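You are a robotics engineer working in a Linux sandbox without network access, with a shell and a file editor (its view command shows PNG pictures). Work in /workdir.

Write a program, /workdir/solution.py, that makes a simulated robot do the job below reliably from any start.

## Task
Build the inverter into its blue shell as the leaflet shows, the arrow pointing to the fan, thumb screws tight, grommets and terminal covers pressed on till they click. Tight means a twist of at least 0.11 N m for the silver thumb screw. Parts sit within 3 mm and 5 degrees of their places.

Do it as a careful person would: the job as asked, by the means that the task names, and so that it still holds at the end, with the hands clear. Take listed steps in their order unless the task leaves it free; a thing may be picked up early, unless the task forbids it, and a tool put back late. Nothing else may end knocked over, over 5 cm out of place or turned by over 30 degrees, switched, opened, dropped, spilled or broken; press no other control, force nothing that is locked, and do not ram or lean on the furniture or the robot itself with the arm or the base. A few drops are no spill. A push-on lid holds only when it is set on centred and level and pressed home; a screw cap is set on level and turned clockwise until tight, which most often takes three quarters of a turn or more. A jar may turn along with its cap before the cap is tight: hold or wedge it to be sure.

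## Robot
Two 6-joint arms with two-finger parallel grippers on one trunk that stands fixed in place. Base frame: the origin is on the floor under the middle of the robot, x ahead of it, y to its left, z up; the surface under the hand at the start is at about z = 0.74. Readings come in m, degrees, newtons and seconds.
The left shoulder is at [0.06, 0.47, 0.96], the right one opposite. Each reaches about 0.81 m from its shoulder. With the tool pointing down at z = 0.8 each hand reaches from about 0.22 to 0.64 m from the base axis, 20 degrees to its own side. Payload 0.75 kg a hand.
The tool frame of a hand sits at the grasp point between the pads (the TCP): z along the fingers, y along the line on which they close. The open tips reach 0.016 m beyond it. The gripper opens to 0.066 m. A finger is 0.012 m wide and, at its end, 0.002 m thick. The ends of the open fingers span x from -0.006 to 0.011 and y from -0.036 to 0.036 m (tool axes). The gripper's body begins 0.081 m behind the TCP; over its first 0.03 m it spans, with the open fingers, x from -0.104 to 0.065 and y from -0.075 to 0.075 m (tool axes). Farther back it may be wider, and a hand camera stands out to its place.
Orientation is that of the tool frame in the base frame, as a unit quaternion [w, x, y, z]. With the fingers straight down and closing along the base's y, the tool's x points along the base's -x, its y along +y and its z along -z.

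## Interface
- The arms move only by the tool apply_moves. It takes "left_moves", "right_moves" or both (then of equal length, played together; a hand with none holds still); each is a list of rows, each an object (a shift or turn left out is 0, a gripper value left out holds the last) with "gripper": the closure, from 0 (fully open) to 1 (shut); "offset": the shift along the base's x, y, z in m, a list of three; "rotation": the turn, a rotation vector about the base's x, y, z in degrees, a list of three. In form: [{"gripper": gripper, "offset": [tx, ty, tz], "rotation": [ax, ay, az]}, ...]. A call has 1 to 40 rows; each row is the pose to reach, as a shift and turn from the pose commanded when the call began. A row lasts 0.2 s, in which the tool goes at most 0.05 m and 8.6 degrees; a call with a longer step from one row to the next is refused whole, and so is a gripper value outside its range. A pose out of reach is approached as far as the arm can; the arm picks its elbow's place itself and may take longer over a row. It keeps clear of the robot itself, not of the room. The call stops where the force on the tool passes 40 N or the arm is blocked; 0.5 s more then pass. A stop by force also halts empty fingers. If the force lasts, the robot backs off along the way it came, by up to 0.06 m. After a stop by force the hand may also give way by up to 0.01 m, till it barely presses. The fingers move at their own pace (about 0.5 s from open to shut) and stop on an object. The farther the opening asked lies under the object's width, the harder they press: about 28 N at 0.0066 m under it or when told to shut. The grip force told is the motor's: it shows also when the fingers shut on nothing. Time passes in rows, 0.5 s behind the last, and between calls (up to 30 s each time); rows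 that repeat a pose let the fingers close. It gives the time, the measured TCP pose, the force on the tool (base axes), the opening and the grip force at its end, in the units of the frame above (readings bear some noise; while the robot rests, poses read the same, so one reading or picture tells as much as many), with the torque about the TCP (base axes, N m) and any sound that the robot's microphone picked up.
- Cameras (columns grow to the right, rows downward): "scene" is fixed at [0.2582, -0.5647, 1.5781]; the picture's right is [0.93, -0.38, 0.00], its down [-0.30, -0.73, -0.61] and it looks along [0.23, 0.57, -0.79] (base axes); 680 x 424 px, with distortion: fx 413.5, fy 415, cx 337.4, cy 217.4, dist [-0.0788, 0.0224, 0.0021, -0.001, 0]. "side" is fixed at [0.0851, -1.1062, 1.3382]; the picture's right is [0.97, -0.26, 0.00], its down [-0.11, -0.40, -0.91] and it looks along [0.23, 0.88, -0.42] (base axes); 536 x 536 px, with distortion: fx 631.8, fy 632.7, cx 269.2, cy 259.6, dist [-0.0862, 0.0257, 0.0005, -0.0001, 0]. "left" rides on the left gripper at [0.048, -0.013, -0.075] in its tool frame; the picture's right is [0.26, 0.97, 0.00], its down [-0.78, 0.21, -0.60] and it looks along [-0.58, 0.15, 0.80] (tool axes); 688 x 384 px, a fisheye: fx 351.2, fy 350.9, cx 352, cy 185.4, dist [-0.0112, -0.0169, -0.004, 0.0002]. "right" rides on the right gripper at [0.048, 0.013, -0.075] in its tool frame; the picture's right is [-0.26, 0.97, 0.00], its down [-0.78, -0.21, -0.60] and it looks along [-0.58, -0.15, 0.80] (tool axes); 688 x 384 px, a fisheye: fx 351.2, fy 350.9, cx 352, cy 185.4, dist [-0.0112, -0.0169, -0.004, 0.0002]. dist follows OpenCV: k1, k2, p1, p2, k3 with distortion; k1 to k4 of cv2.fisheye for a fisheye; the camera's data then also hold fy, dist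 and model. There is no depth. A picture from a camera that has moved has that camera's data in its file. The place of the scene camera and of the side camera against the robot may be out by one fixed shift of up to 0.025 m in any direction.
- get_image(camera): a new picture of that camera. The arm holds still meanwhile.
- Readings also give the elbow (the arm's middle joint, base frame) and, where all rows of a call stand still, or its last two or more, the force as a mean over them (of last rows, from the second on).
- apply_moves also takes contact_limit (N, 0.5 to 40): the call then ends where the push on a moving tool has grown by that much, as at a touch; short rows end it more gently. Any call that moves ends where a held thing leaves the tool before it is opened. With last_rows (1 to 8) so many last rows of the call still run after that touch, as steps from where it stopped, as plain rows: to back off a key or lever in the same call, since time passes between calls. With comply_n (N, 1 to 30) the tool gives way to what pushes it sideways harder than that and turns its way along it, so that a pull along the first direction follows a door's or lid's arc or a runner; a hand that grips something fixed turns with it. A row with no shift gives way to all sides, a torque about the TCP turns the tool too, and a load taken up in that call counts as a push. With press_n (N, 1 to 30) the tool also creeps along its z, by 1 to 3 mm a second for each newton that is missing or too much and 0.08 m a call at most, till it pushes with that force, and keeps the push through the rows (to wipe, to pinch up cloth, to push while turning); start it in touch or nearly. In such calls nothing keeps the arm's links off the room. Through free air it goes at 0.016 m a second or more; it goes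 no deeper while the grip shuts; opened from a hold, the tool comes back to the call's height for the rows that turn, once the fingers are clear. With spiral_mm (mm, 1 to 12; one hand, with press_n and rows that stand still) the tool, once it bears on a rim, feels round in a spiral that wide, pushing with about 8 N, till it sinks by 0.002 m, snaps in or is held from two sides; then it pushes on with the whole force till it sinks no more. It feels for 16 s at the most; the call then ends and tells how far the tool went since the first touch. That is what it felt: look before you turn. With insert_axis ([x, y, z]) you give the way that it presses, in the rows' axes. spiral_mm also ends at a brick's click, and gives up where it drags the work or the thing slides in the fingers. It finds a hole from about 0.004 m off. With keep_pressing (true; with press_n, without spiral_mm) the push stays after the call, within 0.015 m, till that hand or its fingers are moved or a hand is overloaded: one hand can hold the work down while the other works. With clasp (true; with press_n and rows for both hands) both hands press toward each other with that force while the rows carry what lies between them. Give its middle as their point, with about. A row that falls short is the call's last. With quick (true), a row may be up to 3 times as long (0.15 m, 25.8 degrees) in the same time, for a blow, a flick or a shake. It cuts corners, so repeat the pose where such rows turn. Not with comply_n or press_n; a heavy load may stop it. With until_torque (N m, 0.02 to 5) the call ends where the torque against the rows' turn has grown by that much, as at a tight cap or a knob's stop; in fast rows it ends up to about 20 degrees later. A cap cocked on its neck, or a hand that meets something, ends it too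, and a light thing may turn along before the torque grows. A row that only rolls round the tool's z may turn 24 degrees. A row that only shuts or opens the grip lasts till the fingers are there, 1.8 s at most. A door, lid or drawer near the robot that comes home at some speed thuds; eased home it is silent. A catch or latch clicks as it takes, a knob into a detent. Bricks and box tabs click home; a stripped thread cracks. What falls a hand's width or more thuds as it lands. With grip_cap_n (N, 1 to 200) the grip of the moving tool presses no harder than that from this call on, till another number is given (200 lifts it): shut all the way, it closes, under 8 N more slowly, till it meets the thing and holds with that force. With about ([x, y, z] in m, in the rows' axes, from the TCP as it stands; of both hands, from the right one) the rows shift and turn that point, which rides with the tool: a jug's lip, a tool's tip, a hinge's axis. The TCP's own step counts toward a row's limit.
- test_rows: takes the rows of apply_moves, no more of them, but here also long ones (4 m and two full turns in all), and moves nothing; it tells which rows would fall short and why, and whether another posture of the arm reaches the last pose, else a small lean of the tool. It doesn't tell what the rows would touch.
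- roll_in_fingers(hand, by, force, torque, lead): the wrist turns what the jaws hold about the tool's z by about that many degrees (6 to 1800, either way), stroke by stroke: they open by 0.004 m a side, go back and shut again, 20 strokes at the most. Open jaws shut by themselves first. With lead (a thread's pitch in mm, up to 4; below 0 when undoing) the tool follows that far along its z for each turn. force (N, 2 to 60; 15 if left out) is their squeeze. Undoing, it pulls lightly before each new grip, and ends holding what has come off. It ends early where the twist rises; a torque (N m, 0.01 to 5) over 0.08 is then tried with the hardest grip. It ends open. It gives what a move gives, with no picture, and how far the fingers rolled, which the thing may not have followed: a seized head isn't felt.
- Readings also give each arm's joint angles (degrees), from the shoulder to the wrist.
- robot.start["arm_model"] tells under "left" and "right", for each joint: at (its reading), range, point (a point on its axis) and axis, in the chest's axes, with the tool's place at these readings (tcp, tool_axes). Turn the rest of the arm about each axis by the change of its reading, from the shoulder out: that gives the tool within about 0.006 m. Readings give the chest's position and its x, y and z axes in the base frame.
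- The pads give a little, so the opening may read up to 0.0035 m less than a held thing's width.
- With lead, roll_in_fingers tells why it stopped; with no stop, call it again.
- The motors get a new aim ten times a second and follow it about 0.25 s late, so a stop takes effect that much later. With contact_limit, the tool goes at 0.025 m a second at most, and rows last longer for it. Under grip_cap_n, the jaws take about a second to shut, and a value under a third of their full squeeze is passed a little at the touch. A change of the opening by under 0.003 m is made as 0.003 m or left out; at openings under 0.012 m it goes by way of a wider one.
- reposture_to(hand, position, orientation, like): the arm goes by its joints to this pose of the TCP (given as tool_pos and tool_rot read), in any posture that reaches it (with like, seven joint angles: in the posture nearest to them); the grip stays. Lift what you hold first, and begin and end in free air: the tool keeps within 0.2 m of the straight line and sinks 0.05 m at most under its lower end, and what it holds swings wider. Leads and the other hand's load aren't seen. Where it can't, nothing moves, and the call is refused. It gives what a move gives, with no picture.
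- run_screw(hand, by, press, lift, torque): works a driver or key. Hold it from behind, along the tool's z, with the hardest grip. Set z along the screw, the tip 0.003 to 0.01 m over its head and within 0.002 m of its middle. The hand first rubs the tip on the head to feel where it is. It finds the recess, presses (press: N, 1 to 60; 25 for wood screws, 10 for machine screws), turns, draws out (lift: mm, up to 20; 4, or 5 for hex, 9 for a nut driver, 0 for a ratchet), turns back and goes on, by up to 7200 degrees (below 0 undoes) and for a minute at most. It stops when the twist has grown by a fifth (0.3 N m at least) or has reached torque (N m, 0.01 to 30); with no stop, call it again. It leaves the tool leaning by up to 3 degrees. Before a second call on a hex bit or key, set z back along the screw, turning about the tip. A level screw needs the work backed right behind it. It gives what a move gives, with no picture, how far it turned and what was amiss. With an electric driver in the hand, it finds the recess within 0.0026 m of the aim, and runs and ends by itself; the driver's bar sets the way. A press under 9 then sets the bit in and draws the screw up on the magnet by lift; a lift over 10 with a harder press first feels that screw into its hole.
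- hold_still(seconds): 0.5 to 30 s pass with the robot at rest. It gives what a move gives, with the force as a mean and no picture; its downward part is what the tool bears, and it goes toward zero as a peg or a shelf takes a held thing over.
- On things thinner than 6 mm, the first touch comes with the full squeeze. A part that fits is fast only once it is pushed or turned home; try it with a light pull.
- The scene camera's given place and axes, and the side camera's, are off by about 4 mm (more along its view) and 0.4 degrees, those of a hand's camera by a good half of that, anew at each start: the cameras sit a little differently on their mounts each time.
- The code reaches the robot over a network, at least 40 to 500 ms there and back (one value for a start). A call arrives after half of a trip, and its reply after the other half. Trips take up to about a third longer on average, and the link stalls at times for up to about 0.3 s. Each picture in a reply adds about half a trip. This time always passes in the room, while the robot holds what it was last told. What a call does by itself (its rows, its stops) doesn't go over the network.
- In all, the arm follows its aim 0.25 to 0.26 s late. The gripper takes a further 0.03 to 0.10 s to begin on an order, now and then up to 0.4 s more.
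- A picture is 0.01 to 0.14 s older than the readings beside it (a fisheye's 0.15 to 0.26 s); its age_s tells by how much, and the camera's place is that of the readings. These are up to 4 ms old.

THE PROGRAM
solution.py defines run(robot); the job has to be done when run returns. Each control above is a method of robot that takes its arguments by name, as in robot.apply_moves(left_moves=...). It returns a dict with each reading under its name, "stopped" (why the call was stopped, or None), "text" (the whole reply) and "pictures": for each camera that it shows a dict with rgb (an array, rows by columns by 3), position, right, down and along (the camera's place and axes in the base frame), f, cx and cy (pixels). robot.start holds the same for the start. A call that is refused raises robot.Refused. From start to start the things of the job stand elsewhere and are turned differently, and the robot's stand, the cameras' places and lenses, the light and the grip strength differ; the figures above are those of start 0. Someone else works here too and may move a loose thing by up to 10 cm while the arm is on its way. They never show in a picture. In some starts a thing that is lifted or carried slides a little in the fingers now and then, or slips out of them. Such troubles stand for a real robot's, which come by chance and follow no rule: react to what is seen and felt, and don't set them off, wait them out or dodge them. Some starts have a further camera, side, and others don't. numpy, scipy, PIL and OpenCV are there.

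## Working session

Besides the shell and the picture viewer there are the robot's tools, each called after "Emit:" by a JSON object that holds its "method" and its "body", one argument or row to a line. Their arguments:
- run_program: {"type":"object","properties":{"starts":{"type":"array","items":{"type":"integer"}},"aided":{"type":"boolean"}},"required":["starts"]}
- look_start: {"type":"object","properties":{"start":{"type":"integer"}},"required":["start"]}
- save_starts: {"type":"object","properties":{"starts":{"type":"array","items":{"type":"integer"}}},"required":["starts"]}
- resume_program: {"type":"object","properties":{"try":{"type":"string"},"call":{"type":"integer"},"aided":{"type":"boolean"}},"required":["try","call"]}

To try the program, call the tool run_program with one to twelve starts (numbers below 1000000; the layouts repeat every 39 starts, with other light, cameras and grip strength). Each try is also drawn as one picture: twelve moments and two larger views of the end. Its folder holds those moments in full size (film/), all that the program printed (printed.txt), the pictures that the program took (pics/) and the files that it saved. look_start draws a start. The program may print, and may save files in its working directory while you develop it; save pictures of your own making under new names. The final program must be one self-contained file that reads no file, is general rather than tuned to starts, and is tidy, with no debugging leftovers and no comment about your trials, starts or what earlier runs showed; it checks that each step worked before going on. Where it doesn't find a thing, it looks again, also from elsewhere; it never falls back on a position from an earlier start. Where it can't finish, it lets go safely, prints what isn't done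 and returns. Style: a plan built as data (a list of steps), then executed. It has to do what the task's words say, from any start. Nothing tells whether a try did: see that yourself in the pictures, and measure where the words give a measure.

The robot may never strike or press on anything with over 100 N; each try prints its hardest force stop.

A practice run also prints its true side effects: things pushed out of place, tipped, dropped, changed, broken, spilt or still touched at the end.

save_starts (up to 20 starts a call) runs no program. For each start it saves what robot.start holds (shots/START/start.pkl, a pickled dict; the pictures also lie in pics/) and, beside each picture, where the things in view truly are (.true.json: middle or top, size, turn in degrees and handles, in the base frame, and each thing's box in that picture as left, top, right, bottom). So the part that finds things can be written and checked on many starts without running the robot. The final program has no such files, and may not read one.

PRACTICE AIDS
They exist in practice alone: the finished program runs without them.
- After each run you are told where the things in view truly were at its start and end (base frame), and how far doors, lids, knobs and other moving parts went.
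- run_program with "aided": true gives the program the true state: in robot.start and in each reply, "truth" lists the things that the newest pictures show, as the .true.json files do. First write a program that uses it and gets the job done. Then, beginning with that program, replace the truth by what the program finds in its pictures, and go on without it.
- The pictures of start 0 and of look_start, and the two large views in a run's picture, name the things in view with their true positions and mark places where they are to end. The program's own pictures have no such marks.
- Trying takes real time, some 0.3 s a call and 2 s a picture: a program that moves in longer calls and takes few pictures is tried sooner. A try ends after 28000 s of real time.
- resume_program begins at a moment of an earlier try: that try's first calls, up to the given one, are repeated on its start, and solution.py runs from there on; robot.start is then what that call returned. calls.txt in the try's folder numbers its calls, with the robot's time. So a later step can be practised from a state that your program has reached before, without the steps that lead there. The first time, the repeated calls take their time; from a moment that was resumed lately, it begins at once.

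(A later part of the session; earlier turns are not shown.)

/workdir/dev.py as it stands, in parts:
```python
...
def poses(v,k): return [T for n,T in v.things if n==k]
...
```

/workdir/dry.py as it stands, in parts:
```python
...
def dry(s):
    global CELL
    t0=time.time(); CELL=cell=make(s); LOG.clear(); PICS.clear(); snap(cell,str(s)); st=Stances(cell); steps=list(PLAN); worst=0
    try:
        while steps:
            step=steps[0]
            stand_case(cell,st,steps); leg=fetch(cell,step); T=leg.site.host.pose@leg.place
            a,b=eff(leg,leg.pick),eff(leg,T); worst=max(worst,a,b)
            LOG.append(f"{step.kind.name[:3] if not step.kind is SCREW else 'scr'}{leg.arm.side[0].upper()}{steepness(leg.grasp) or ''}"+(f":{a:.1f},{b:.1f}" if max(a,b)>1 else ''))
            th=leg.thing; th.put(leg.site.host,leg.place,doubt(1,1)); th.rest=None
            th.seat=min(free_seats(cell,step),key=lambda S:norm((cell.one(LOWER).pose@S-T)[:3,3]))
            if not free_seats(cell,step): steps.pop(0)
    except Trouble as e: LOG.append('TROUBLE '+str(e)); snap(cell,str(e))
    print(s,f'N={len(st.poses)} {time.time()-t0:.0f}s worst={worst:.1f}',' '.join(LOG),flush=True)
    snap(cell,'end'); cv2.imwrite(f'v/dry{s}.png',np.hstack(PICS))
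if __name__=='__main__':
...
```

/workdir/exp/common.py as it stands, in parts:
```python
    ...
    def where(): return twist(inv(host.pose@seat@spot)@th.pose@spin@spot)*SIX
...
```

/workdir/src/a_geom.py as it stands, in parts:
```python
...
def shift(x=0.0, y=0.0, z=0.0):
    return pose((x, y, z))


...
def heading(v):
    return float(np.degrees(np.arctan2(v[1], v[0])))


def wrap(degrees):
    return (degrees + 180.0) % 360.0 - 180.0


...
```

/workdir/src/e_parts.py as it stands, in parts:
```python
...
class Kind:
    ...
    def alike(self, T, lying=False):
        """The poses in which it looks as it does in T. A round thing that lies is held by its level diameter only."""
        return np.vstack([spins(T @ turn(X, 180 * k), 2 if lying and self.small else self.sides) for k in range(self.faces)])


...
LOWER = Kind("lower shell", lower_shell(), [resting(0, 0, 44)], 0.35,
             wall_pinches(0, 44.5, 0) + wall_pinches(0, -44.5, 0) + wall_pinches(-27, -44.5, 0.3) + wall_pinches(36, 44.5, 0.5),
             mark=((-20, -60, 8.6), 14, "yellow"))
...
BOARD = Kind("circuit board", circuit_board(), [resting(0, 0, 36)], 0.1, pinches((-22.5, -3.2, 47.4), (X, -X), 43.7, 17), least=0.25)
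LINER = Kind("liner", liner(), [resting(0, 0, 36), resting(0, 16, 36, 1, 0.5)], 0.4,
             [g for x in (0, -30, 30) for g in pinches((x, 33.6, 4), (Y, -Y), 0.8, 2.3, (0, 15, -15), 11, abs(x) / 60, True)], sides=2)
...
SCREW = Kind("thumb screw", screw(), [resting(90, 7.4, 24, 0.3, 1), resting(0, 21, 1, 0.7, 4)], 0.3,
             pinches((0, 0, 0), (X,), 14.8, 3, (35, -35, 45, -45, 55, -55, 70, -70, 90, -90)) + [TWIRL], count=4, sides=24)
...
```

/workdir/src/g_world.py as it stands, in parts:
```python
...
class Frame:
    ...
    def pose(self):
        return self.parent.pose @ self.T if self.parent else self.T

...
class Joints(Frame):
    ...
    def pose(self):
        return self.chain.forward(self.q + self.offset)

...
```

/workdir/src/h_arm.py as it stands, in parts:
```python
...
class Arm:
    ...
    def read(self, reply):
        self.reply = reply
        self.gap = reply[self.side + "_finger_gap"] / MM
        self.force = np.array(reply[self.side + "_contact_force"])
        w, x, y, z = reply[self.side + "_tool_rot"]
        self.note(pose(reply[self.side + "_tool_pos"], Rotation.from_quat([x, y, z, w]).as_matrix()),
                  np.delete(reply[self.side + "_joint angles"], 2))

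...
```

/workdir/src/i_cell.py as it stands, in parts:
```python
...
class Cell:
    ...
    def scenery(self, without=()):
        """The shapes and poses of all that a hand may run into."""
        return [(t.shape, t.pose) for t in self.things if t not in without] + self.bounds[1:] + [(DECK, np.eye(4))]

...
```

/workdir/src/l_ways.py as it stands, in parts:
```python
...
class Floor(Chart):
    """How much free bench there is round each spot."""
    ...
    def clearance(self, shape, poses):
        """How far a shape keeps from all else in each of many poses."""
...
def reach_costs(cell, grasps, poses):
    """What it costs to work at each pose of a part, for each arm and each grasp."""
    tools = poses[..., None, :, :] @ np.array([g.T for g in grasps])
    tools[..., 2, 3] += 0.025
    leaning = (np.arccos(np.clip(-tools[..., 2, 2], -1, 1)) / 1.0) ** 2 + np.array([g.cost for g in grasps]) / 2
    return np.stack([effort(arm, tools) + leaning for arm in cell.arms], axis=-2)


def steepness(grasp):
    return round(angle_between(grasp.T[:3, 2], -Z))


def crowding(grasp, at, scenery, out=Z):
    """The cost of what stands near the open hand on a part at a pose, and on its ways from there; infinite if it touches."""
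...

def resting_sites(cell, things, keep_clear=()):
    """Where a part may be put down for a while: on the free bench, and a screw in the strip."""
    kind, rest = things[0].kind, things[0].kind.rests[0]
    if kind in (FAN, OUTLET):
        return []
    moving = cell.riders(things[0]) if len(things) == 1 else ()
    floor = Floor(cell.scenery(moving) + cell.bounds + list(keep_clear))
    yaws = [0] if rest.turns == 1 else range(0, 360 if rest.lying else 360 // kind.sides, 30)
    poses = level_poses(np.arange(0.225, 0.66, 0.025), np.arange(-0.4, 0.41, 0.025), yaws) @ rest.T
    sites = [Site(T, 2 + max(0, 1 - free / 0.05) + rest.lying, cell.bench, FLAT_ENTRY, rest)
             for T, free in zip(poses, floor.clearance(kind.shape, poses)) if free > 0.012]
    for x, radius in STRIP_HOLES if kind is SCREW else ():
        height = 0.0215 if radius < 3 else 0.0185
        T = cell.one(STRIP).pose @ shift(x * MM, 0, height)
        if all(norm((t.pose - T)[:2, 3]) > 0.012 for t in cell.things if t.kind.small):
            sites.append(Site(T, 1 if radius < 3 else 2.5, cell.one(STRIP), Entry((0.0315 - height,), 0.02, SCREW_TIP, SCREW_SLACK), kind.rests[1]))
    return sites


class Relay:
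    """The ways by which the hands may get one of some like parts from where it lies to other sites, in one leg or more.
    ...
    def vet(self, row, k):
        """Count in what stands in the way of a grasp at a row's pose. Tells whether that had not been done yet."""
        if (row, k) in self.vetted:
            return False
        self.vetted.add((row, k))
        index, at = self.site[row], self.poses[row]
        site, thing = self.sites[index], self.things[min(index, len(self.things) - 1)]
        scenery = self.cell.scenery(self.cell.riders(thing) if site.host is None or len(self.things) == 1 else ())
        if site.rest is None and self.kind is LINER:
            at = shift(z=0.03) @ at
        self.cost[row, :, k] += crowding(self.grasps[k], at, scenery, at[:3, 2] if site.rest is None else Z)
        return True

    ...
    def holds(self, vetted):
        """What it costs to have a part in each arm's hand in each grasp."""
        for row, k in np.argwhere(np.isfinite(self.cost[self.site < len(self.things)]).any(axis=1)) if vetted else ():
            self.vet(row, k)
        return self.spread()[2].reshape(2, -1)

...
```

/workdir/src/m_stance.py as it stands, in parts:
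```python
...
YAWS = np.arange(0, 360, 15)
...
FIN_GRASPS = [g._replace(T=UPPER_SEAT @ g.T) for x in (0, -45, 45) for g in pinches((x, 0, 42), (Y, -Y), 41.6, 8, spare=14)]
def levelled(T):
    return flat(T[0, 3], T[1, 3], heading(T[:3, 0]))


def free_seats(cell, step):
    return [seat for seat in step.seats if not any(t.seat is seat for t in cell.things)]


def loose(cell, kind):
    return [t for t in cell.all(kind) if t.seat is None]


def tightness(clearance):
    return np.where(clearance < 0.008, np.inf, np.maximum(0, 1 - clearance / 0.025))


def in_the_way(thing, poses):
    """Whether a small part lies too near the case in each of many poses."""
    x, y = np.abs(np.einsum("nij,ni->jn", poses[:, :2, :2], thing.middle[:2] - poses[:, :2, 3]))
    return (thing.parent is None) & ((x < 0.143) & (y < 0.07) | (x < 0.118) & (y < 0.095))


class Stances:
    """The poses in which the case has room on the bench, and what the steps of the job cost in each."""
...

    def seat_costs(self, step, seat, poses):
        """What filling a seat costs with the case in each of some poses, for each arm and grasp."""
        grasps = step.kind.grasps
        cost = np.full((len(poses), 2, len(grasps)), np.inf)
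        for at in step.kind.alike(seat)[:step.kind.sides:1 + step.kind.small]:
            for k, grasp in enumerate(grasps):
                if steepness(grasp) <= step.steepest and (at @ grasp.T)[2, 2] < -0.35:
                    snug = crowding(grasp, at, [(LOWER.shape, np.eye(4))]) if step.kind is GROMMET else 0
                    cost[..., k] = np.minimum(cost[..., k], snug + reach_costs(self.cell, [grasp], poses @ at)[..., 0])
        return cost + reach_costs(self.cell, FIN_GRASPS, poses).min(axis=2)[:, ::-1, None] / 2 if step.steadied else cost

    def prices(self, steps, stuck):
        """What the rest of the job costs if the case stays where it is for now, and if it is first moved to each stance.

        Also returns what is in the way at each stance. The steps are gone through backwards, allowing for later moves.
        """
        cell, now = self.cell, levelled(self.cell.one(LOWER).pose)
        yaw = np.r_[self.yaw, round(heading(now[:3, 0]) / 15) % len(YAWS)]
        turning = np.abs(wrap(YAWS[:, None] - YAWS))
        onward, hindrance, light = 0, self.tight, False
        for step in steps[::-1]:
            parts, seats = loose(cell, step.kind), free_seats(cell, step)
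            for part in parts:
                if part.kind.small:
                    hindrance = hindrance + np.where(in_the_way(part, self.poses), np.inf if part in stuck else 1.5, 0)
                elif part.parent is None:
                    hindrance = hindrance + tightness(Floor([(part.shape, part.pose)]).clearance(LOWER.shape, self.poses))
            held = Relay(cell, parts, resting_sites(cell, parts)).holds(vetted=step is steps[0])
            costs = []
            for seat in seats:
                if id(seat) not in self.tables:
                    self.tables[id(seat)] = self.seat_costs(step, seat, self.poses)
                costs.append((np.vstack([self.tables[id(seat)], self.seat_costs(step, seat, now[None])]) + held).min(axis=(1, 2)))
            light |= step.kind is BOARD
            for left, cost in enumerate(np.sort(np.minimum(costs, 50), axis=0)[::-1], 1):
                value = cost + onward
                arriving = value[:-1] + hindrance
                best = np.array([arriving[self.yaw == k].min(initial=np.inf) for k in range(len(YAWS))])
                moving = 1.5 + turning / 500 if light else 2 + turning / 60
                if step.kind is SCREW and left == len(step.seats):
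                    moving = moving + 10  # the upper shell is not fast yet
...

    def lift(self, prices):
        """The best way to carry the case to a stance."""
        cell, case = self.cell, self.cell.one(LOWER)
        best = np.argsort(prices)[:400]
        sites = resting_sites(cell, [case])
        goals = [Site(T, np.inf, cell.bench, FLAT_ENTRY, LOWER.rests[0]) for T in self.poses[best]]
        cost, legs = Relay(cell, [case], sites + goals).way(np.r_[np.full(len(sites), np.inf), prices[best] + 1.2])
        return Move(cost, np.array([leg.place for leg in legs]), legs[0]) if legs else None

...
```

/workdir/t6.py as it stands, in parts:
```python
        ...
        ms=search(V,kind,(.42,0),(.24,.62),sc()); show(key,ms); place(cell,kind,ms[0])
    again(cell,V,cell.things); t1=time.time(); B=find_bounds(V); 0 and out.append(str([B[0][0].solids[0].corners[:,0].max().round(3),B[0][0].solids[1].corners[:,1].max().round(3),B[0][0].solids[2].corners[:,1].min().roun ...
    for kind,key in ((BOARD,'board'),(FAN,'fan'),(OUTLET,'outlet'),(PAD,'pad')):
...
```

View /workdir/start0/pics/000_scene.png

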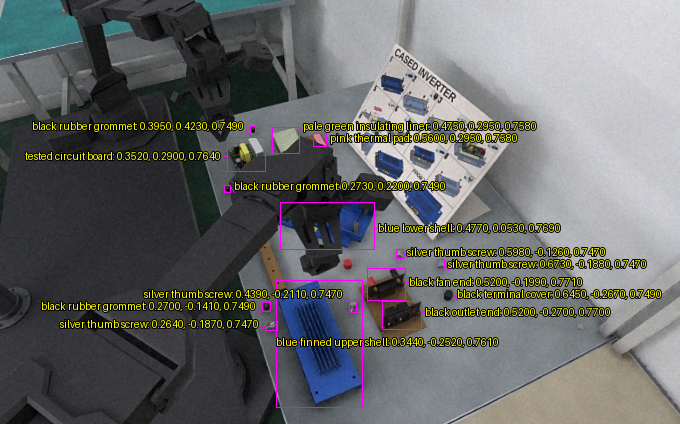

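```bash
cd /workdir && python - <<'E'
s=open('dry.py').read()
s=s.replace("cv2.imwrite(f'v/dry{s}.png',np.hstack(PICS))","P=PICS[:11]+PICS[11:][-1:]; P+=[P[0]*0]*(-len(P)%4); cv2.imwrite(f'v/dry{s}.png',np.vstack([np.hstack(P[i:i+4]) for i in range(0,len(P),4)]))")
open('dry.py','w').write(s)
E
(python dry.py 10 > v/a.txt &  python dry.py 9 > v/b.txt; wait); cut -c1-900 v/a.txt v/b.txt; cat exp/s1.py
```

```text
10 N=2796 26s worst=0.5 groL [groR>0.38,-0.17 0.1,0.1] [sheL>0.56,0.00/180 0.3,0.3] groR [sheL>0.55,0.08/120 0.3,0.4] [sheL>0.52,0.02/90 0.1,0.1] groR [scrR>strip 0.4,0.9] [sheR>0.56,-0.02/30 0.3,0.6] groR [sheR>0.55,0.04/0 0.4,0.8] linL15 cirL30 [padL>0.42,0.30 0.6,0.6] theL15 fanR20 <dragR 0.55,0.04/0 1.1,1.1> <dragR 0.55,0.04/0 1.1,1.1> <dragR 0.55,0.04/0 1.1,1.1> <dragR 0.55,0.04/0 1.1,1.1> <dragR 0.55,0.04/0 1.1,1.1> <dragR 0.55,0.04/0 1.1,1.1> <dragR 0.55,0.04/0 1.1,1.1> <dragR 0.55,0.04/0 1.1,1.1> <dragR 0.55,0.04/0 1.1,1.1> <dragR 0.55,0.04/0 1.1,1.1> <dragR 0.55,0.04/0 1.1,1.1> <dragR 0.55,0.04/0 1.1,1.1> <dragR 0.55,0.04/0 1.1,1.1> <dragR 0.55,0.04/0 1.1,1.1> TROUBLE there is no way to bring the outlet end
9 N=3181 17s worst=0.2 [sheR>0.39,0.00/105 0.1,0.1] groL groR [groR>0.50,-0.15 0.1,0.1] groR [groL>0.40,0.40 0.3,0.3] groL linL cirL15 theL15 fanR20 TROUBLE there is no way to bring the outlet end
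import pickle
def effort_all(q, T):
    q = np.moveaxis(q, -1, 0)
    over = np.maximum(0, [(45 - q[2]) / 22, (q[2] - 145) / 15, (35 - q[4]) / 18, (q[4] - 105) / 12, (abs(q[3]) - 70) / 60, (abs(q[5]) - 130) / 30])
    cost = (over ** 2).sum(axis=0)
    return np.where(np.isnan(cost) | (T[..., 2, 2] > -0.35), np.inf, cost)
GAZES=np.array([turn(Z,b)@turn(Y,180-s)@turn(Z,r) for s in (8,20,32,44) for b in range(0,360,20) for r in range(0,360,20)])
def viewpoint(arm,target,distance):
    T=pose(target)@GAZES@shift(z=-distance)@turn(X,-10)@inv(arm.camera.T)
    q=arm.joints_for_all(T); slant=np.degrees(np.arccos(-GAZES[:,2,2]))
    cost=effort_all(q,T)+(slant/25)**2+np.nan_to_num((((q-arm.q)/(200,200,200,90,200,200))**2).sum(1))
    cost=cost+1e3*np.maximum(0,T[:,0,3]-.57)
    return q[np.argmin(cost)]
def run(robot):
    cell=Cell(robot); calibrate(cell); log=[]
    keep=lambda p: dict(p,rgb=cv2.imencode('.webp',p['rgb'],[64,101])[1])
    for a in cell.arms: a.swing_to(a.joints_for(pointing(a,(0.33,-0.43*a.chain.sense,0.98))))
    r=robot.get_image(camera='scene'); log.append(dict(side='scene',pic=keep(r['pictures']['scene']),truth=r['truth']))
    for a in cell.arms:
        for x,y in ((.28,.46),(.28,.26),(.28,.06),(.47,.06),(.47,.26),(.47,.46),(.65,.40),(.65,.22),(.63,.04)):
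            q=viewpoint(a,(x,-y*a.chain.sense,TABLE),.25); cell.travel(a,q)
            r=robot.get_image(camera=a.side); log.append(dict(side=a.side,pic=keep(r['pictures'][a.side]),truth=r['truth'],q=a.q,reply={k:v for k,v in a.reply.items() if k!='pictures'}))
    pickle.dump(dict(log=log,start=dict(robot.start,pictures={k:keep(p) for k,p in robot.start['pictures'].items()})),open('log.pkl','wb'))
```

View /workdir/v/dry10.png

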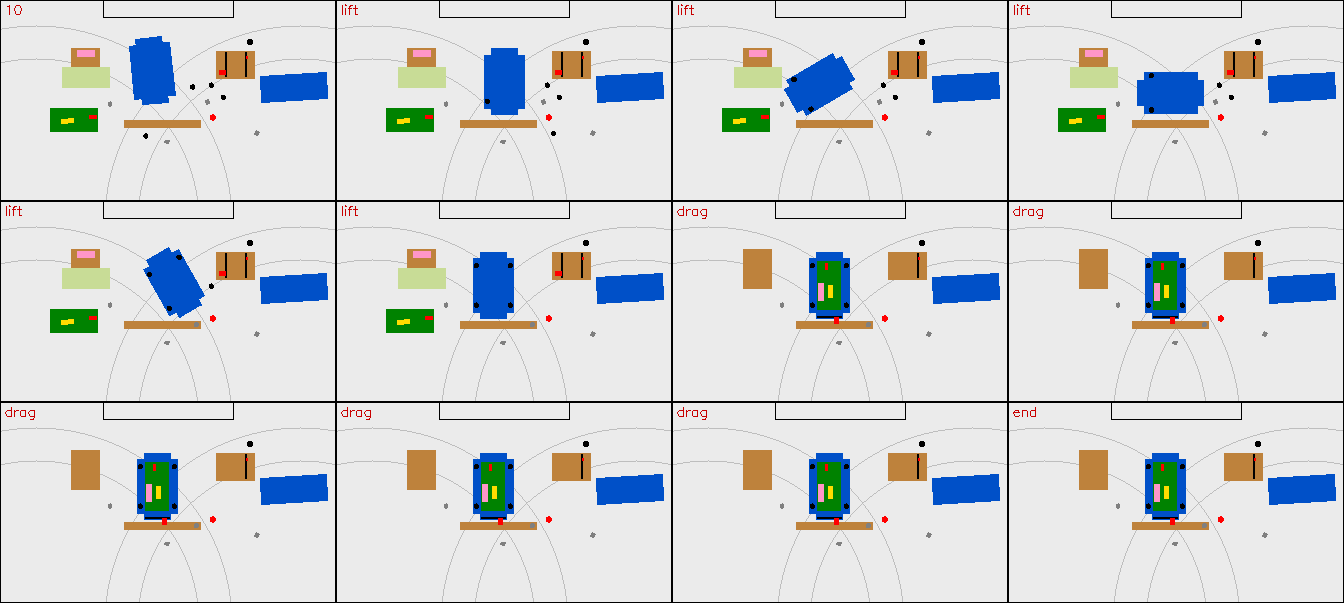

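View /workdir/v/dry9.png

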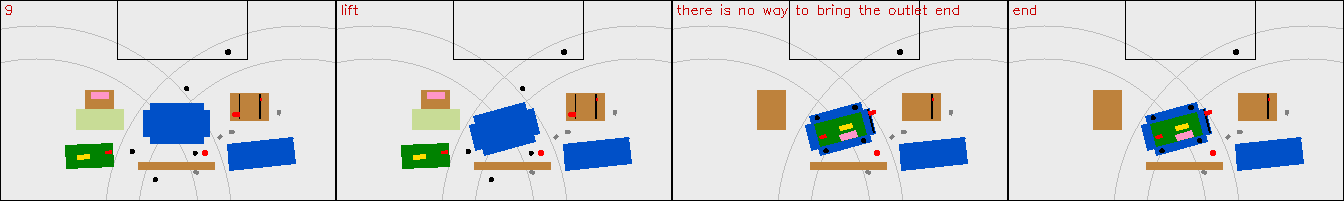

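```bash
cd /workdir && cat > dbg.py <<'E'
from dry import *
import dry as D, dev
_m=Stances.move
def move(self,steps,stuck):
    stay,prices,h=self.prices(steps,stuck); k=prices.argmin(); T=self.poses[k]
    m=_m(self,steps,stuck)
    print(steps[0].kind.name,f'stay={stay:.1f} best={prices[k]:.1f} at {T[0,3]:.2f},{T[1,3]:.2f}/{heading(T[:3,0]):.0f} h={h[k]:.1f}', m and f'{m.cost:.1f} end {m.sweep[-1][:2,3]} {len(m.sweep)}'); return m
Stances.move=move
dry(int(sys.argv[1]))
E
(python dbg.py 10 > v/a.txt &  python dbg.py 9 > v/b.txt; wait); cut -c1-200 v/a.txt | head -24; cut -c1-200 v/b.txt
```

```text
grommet stay=89.4 best=87.6 at 0.49,-0.16/-105 h=8.2 None
grommet stay=132.1 best=82.8 at 0.52,0.02/90 h=1.5 86.8 end [0.56 0.  ] 1
grommet stay=132.1 best=81.3 at 0.52,0.02/90 h=0.0 85.3 end [0.56 0.  ] 1
grommet stay=83.3 best=81.3 at 0.52,0.02/90 h=0.0 None
grommet stay=82.1 best=32.0 at 0.55,0.00/0 h=0.6 37.6 end [0.52 0.02] 2
grommet stay=82.0 best=32.0 at 0.55,0.00/0 h=0.6 34.2 end [0.52 0.02] 1
grommet stay=32.8 best=32.0 at 0.55,0.00/0 h=0.6 None
grommet stay=76.7 best=27.6 at 0.57,-0.02/0 h=0.0 32.1 end [ 0.56 -0.02] 1
grommet stay=66.9 best=17.6 at 0.57,-0.04/0 h=0.0 20.7 end [ 0.56 -0.02] 1
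grommet stay=18.1 best=17.6 at 0.57,-0.04/0 h=0.0 None
liner stay=66.6 best=15.2 at 0.56,0.08/0 h=0.2 18.2 end [0.55 0.04] 1
liner stay=15.1 best=15.2 at 0.56,0.08/0 h=0.2 None
circuit board stay=14.8 best=15.1 at 0.56,0.08/0 h=0.2 None
thermal pad stay=14.3 best=14.6 at 0.57,0.02/0 h=0.0 None
fan end stay=13.0 best=11.5 at 0.53,-0.04/-75 h=0.4 None
outlet end stay=60.8 best=9.1 at 0.52,-0.02/-90 h=0.0 12.9 end [0.55 0.04] 23
outlet end stay=60.8 best=9.1 at 0.52,-0.02/-90 h=0.0 12.9 end [0.55 0.04] 23
outlet end stay=60.8 best=9.1 at 0.52,-0.02/-90 h=0.0 12.9 end [0.55 0.04] 23
outlet end stay=60.8 best=9.1 at 0.52,-0.02/-90 h=0.0 12.9 end [0.55 0.04] 23
outlet end stay=60.8 best=9.1 at 0.52,-0.02/-90 h=0.0 12.9 end [0.55 0.04] 23
outlet end stay=60.8 best=9.1 at 0.52,-0.02/-90 h=0.0 12.9 end [0.55 0.04] 23
outlet end stay=60.8 best=9.1 at 0.52,-0.02/-90 h=0.0 12.9 end [0.55 0.04] 23
outlet end stay=60.8 best=9.1 at 0.52,-0.02/-90 h=0.0 12.9 end [0.55 0.04] 23
outlet end stay=60.8 best=9.1 at 0.52,-0.02/-90 h=0.0 12.9 end [0.55 0.04] 23
grommet stay=18.7 best=16.9 at 0.39,0.00/105 h=0.0 18.2 end [0.39 0.  ] 1
grommet stay=16.8 best=16.9 at 0.39,0.00/105 h=0.0 None
grommet stay=18.1 best=18.1 at 0.39,0.00/105 h=0.0 None
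grommet stay=19.9 best=20.0 at 0.39,0.00/105 h=0.0 None
grommet stay=16.7 best=16.8 at 0.39,0.00/105 h=0.0 None
liner stay=13.1 best=13.1 at 0.39,0.00/105 h=0.0 None
circuit board stay=13.1 best=13.1 at 0.39,0.00/105 h=0.0 None
thermal pad stay=12.9 best=12.5 at 0.42,-0.08/-45 h=0.0 None
fan end stay=12.8 best=12.3 at 0.42,-0.08/-45 h=0.0 None
outlet end stay=12.5 best=12.2 at 0.41,-0.06/120 h=0.0 None
9 N=3181 27s worst=0.2 [sheR>0.39,0.00/105 0.1,0.1] groL groR [groR>0.50,-0.15 0.1,0.1] groR [groL>0.40,0.40 0.3,0.3] groL linL cirL15 theL15 fanR20 TROUBLE there is no way to bring the outlet end
```

```bash
cd /workdir && python - <<'E'
s=open('src/m_stance.py').read()
old=s[s.index("    def seat_costs"):s.index("    def lift(")]
new='''    def seat_costs(self, step, seat, poses):
        """What filling a seat costs with the case in each of some poses, for each arm and grasp."""
        grasps = step.kind.grasps
        built = [(LOWER.shape, np.eye(4))] + [(s.kind.shape, T) for s in PLAN[:PLAN.index(step)] for T in s.seats]
        cost = np.full((len(poses), 2, len(grasps)), np.inf)
        for at in step.kind.alike(seat)[:step.kind.sides:1 + step.kind.small]:
            for k, grasp in enumerate(grasps):
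                if steepness(grasp) <= step.steepest and (at @ grasp.T)[2, 2] < -0.35:
                    snug = crowding(grasp, roomy(step.kind, at), built, at[:3, 2])
                    cost[..., k] = np.minimum(cost[..., k], snug + reach_costs(self.cell, [grasp], poses @ at)[..., 0])
        return cost + reach_costs(self.cell, FIN_GRASPS, poses).min(axis=2)[:, ::-1, None] / 2 if step.steadied else cost

    def prices(self, steps, stuck):
        """What the rest of the job costs if the case stays where it is for now, and if it is first moved to each stance.

        Also returns what is in the way at each stance. The steps are gone through backwards, allowing for later moves.
        """
        cell, now = self.cell, levelled(self.cell.one(LOWER).pose)
        yaw = np.r_[self.yaw, round(heading(now[:3, 0]) / 15) % len(YAWS)]
        turning = np.abs(wrap(YAWS[:, None] - YAWS))
        later, hindrance, moving = 0, self.tight, 3 + turning / 45
        for step in steps[::-1]:
            parts, seats = loose(cell, step.kind), free_seats(cell, step)
            for part in parts:
                if part.kind.small:
                    hindrance = hindrance + np.where(in_the_way(part, self.poses), np.inf if part in stuck else 1.5, 0)
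                elif part.parent is None:
                    hindrance = hindrance + tightness(Floor([(part.shape, part.pose)]).clearance(LOWER.shape, self.poses))
            held = Relay(cell, parts, resting_sites(cell, parts)).holds(vetted=step is steps[0])
            costs = []
            for seat in seats:
                if id(seat) not in self.tables:
                    self.tables[id(seat)] = self.seat_costs(step, seat, self.poses)
                table = np.vstack([self.tables[id(seat)], self.seat_costs(step, seat, now[None])])
                costs.append(np.minimum((table + held).min(axis=(1, 2)), 50))
            if step.kind is BOARD:
                moving = 2 + turning / 500
            onward = {(): later}
            for left in (c for n in range(len(seats)) for c in itertools.combinations(range(len(seats)), n + 1)):
                value = np.min([costs[k] + onward[tuple(j for j in left if j != k)] for k in left], axis=0)
                arriving = value[:-1] + hindrance
                best = np.array([arriving[self.yaw == k].min(initial=np.inf) for k in range(len(YAWS))])
                unfastened = step.kind is SCREW and len(left) == len(step.seats)
                later = onward[left] = np.minimum(value, 10 * unfastened + (moving + best).min(axis=1)[yaw])
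        return value[-1], arriving, hindrance

'''
s=s.replace(old,new)
open('src/m_stance.py','w').write(s)
s=open('src/l_ways.py').read()
s=s.replace('''        if site.rest is None and self.kind is LINER:
            at = shift(z=0.03) @ at
        self.cost[row, :, k] += crowding(self.grasps[k], at, scenery, at[:3, 2] if site.rest is None else Z)
''','''        at, out = (roomy(self.kind, at), at[:3, 2]) if site.rest is None else (at, Z)
        self.cost[row, :, k] += crowding(self.grasps[k], at, scenery, out)
''')
s=s.replace('''def resting_sites(''','''def roomy(kind, seat):
    """Where the open hand must have room on a part that is built in. The liner is let go with the fingers nearly shut."""
    return shift(z=0.03) @ seat if kind is LINER else seat


def resting_sites(''')
open('src/l_ways.py','w').write(s)
E
cat >> dbg.py <<'E'
cell=D.CELL; case=cell.one(LOWER)
for g in LOWER.grasps: print(g.T[:3,3]*1e3, steepness(g), g.T[1,1], crowding(g,case.pose,cell.scenery([case])), reach_costs(cell,[g],case.pose[None]).ravel())
for st in PLAN[2:7]:
  built=[(LOWER.shape, np.eye(4))] + [(s.kind.shape, T) for s in PLAN[:PLAN.index(st)] for T in s.seats]
  print(st.kind.name,[(steepness(g),round(crowding(g,st.seats[0],built),1)) for g in st.kind.grasps])
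E
(python dbg.py 10 > v/a.txt &  python dbg.py 9 > v/b.txt; wait); cut -c1-600 v/a.txt | uniq | sed 's/np.float64//g'| head -80; cut -c1-400 v/b.txt | head -22
```

```text
grommet stay=39.7 best=38.2 at 0.57,0.08/150 h=0.1 None
grommet stay=90.8 best=42.6 at 0.52,0.02/90 h=1.5 45.8 end [0.56 0.  ] 1
grommet stay=88.7 best=39.7 at 0.57,-0.02/0 h=0.0 42.0 end [0.56 0.  ] 1
grommet stay=40.0 best=39.8 at 0.57,-0.02/0 h=0.0 None
grommet stay=85.8 best=36.6 at 0.52,0.02/90 h=0.0 41.3 end [0.52 0.02] 2
grommet stay=85.5 best=36.6 at 0.52,0.02/90 h=0.0 37.9 end [0.52 0.02] 1
grommet stay=36.9 best=36.9 at 0.52,0.02/90 h=0.0 None
grommet stay=83.0 best=33.8 at 0.57,-0.02/0 h=0.0 38.3 end [ 0.56 -0.02] 1
grommet stay=74.5 best=25.6 at 0.57,-0.04/0 h=0.0 28.7 end [ 0.56 -0.02] 1
grommet stay=25.8 best=25.3 at 0.57,-0.04/0 h=0.0 None
liner stay=73.8 best=22.2 at 0.51,0.06/-90 h=0.4 25.2 end [0.55 0.04] 1
liner stay=22.4 best=22.5 at 0.51,0.06/-90 h=0.4 None
circuit board stay=21.8 best=21.7 at 0.54,0.08/-75 h=0.0 None
thermal pad stay=21.2 best=19.0 at 0.50,-0.14/-105 h=2.4 None
fan end stay=17.8 best=14.6 at 0.50,-0.14/-105 h=2.4 None
outlet end stay=64.4 best=11.0 at 0.57,-0.08/-165 h=0.3 16.1 end [0.55 0.04] 25
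10 N=2796 80s worst=0.5 groL [groR>0.38,-0.17 0.1,0.1] [sheL>0.56,0.00/180 0.3,0.3] groR [sheL>0.55,0.08/120 0.3,0.4] [sheL>0.52,0.02/90 0.1,0.1] groR [scrR>strip 0.4,0.9] [sheR>0.56,-0.02/30 0.3,0.6] groR [sheR>0.55,0.04/0 0.4,0.8] linL15 cirL30 [padL>0.42,0.30 0.6,0.6] theL15 fanR20 <dragR 0.55,0.04/0 1.1,1.1> <dragR 0.55,0.04/0 1.1,1.1> <dragR 0.55,0.04/0 1.1,1.1> <dragR 0.55,0.04/0 1.1,1.1> <dragR 0.55,0.04/0 1.1,1.1> <dragR 0.55,0.04/0 1.1,1.1> <dragR 0.55,0.04/0 1.1,1.1> <dragR 0.55,0.04/0 1.1,1.1> <dragR 0.55,0.04/0 1.1,1.1> <dragR 0.55,0.04/0 1.1,1.1> <dragR 0.55,0.04/0 1.1,1.1> <dragR
[ 4.  44.5 28.6] 0 1.0 inf [inf inf]
[ 3.6 44.5 27.6] 15 1.0 inf [inf inf]
[ 4.12 44.5  29.67] 15 1.0 inf [0.24  inf]
[ 2.96 44.5  26.73] 30 1.0 inf [inf inf]
[ 3.96 44.5  30.73] 30 1.0 inf [0.27  inf]
[-4.  44.5 28.6] 0 -1.0 inf [inf inf]
[-3.6 44.5 27.6] 15 -1.0 inf [0.15  inf]
[-4.12 44.5  29.67] 15 -1.0 inf [inf inf]
[-2.96 44.5  26.73] 30 -1.0 inf [0.27  inf]
[-3.96 44.5  30.73] 30 -1.0 inf [inf inf]
[  4.  -44.5  28.6] 0 1.0 inf [inf inf]
[  3.6 -44.5  27.6] 15 1.0 inf [inf inf]
[  4.12 -44.5   29.67] 15 1.0 inf [inf inf]
[  2.96 -44.5   26.73] 30 1.0 inf [inf inf]
[  3.96 -44.5   30.73] 30 1.0 inf [inf inf]
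[ -4.  -44.5  28.6] 0 -1.0 inf [inf inf]
[ -3.6 -44.5  27.6] 15 -1.0 inf [inf inf]
[ -4.12 -44.5   29.67] 15 -1.0 inf [inf inf]
[ -2.96 -44.5   26.73] 30 -1.0 inf [inf inf]
[ -3.96 -44.5   30.73] 30 -1.0 inf [inf inf]
[-23.  -44.5  28.6] 0 1.0 0.43560000000001853 [inf inf]
[-23.4 -44.5  27.6] 15 1.0 0.8905579157537192 [inf inf]
[-22.88 -44.5   29.67] 15 1.0 0.6447557694021183 [inf inf]
[-24.04 -44.5   26.73] 30 1.0 inf [inf inf]
[-23.04 -44.5   30.73] 30 1.0 inf [ inf 0.83]
[-31.  -44.5  28.6] 0 -1.0 0.43560000000001853 [inf inf]
[-30.6 -44.5  27.6] 15 -1.0 0.6364696397402649 [inf inf]
[-31.12 -44.5   29.67] 15 -1.0 0.6447557694021183 [inf inf]
[-29.96 -44.5   26.73] 30 -1.0 0.48231132209810995 [ inf 0.63]
[-30.96 -44.5   30.73] 30 -1.0 inf [inf inf]
[40.  44.5 28.6] 0 1.0 0.43560000000001853 [inf inf]
[39.6 44.5 27.6] 15 1.0 0.6364696397402649 [inf inf]
[40.12 44.5  29.67] 15 1.0 0.7005751782606222 [inf inf]
[38.96 44.5  26.73] 30 1.0 0.48231132209810995 [inf inf]
[39.96 44.5  30.73] 30 1.0 inf [0.53  inf]
[32.  44.5 28.6] 0 -1.0 0.43560000000001853 [inf inf]
[32.4 44.5 27.6] 15 -1.0 inf [inf inf]
[31.88 44.5  29.67] 15 -1.0 0.6447557694021183 [inf inf]
[33.04 44.5  26.73] 30 -1.0 inf [0.52  inf]
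[32.04 44.5  30.73] 30 -1.0 0.49630104955545096 [inf inf]
circuit board [(0, 0.0), (15, 0.0), (15, 0.0), (30, 0.0), (30, 0.0), (0, 0.0), (15, 0.0), (15, 0.0), (30, 0.0), (30, 0.0)]
thermal pad [(0, (0.0)), (15, (0.1)), (15, (0.1)), (30, (0.1)), (30, (0.1)), (0, inf), (15, inf), (15, inf), (30, inf), (30, inf), (45, inf), (45, inf)]
fan end [(0, 0.0), (10, 0.0), (10, 0.0), (20, 0.0), (20, 0.0), (30, 0.0), (30, 0.0), (40, (0.0)), (40, 0.0), (0, 0.0), (10, 0.0), (10, 0.0), (20, 0.0), (20, 0.0), (30, 0.0), (30, 0.0), (40, (0.0)), (40, 0.0)]
outlet end [(0, (0.7)), (10, (0.5)), (10, (0.8)), (20, (0.4)), (20, (1.2)), (30, (0.3)), (30, inf), (40, (0.2)), (40, inf), (0, (0.5)), (10, (0.8)), (10, (0.4)), (20, (1.0)), (20, (0.3)), (30, inf), (30, (0.2)), (40, inf), (40, (0.2))]
upper shell [(0, 0.0), (15, (0.0)), (15, (0.0)), (30, (0.0)), (30, (0.0))]
grommet stay=19.5 best=17.4 at 0.39,0.00/105 h=0.0 18.7 end [0.39 0.  ] 1
grommet stay=17.3 best=17.4 at 0.39,0.00/105 h=0.0 None
grommet stay=18.6 best=18.6 at 0.39,0.00/105 h=0.0 None
grommet stay=20.4 best=20.5 at 0.39,0.00/105 h=0.0 None
grommet stay=17.3 best=17.3 at 0.39,0.00/105 h=0.0 None
liner stay=13.6 best=13.7 at 0.39,0.00/105 h=0.0 None
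circuit board stay=13.6 best=13.6 at 0.39,0.00/105 h=0.0 None
thermal pad stay=13.4 best=13.2 at 0.39,-0.02/105 h=0.0 None
fan end stay=13.2 best=13.0 at 0.42,-0.08/-45 h=0.0 None
outlet end stay=12.9 best=12.7 at 0.41,-0.06/120 h=0.0 None
9 N=3181 43s worst=0.2 [sheR>0.39,0.00/105 0.1,0.1] groL groR [groR>0.50,-0.15 0.1,0.1] groR [groL>0.40,0.40 0.3,0.3] groL linL cirL15 theL15 fanR20 TROUBLE there is no way to bring the outlet end
[ 4.  44.5 28.6] 0 1.0 inf [inf  0.]
[ 3.6 44.5 27.6] 15 1.0 inf [1.38 0.1 ]
[ 4.12 44.5  29.67] 15 1.0 inf [ inf 0.07]
[ 2.96 44.5  26.73] 30 1.0 inf [0.87  inf]
[ 3.96 44.5  30.73] 30 1.0 inf [ inf 0.27]
[-4.  44.5 28.6] 0 -1.0 inf [0.   0.01]
[-3.6 44.5 27.6] 15 -1.0 inf [ inf 0.07]
[-4.12 44.5  29.67] 15 -1.0 inf [0.07 0.18]
[-2.96 44.5  26.73] 30 -1.0 inf [ inf 0.27]
[-3.96 44.5  30.73] 30 -1.0 inf [0.62  inf]
[  4.  -44.5  28.6] 0 1.0 inf [1.26  inf]
```

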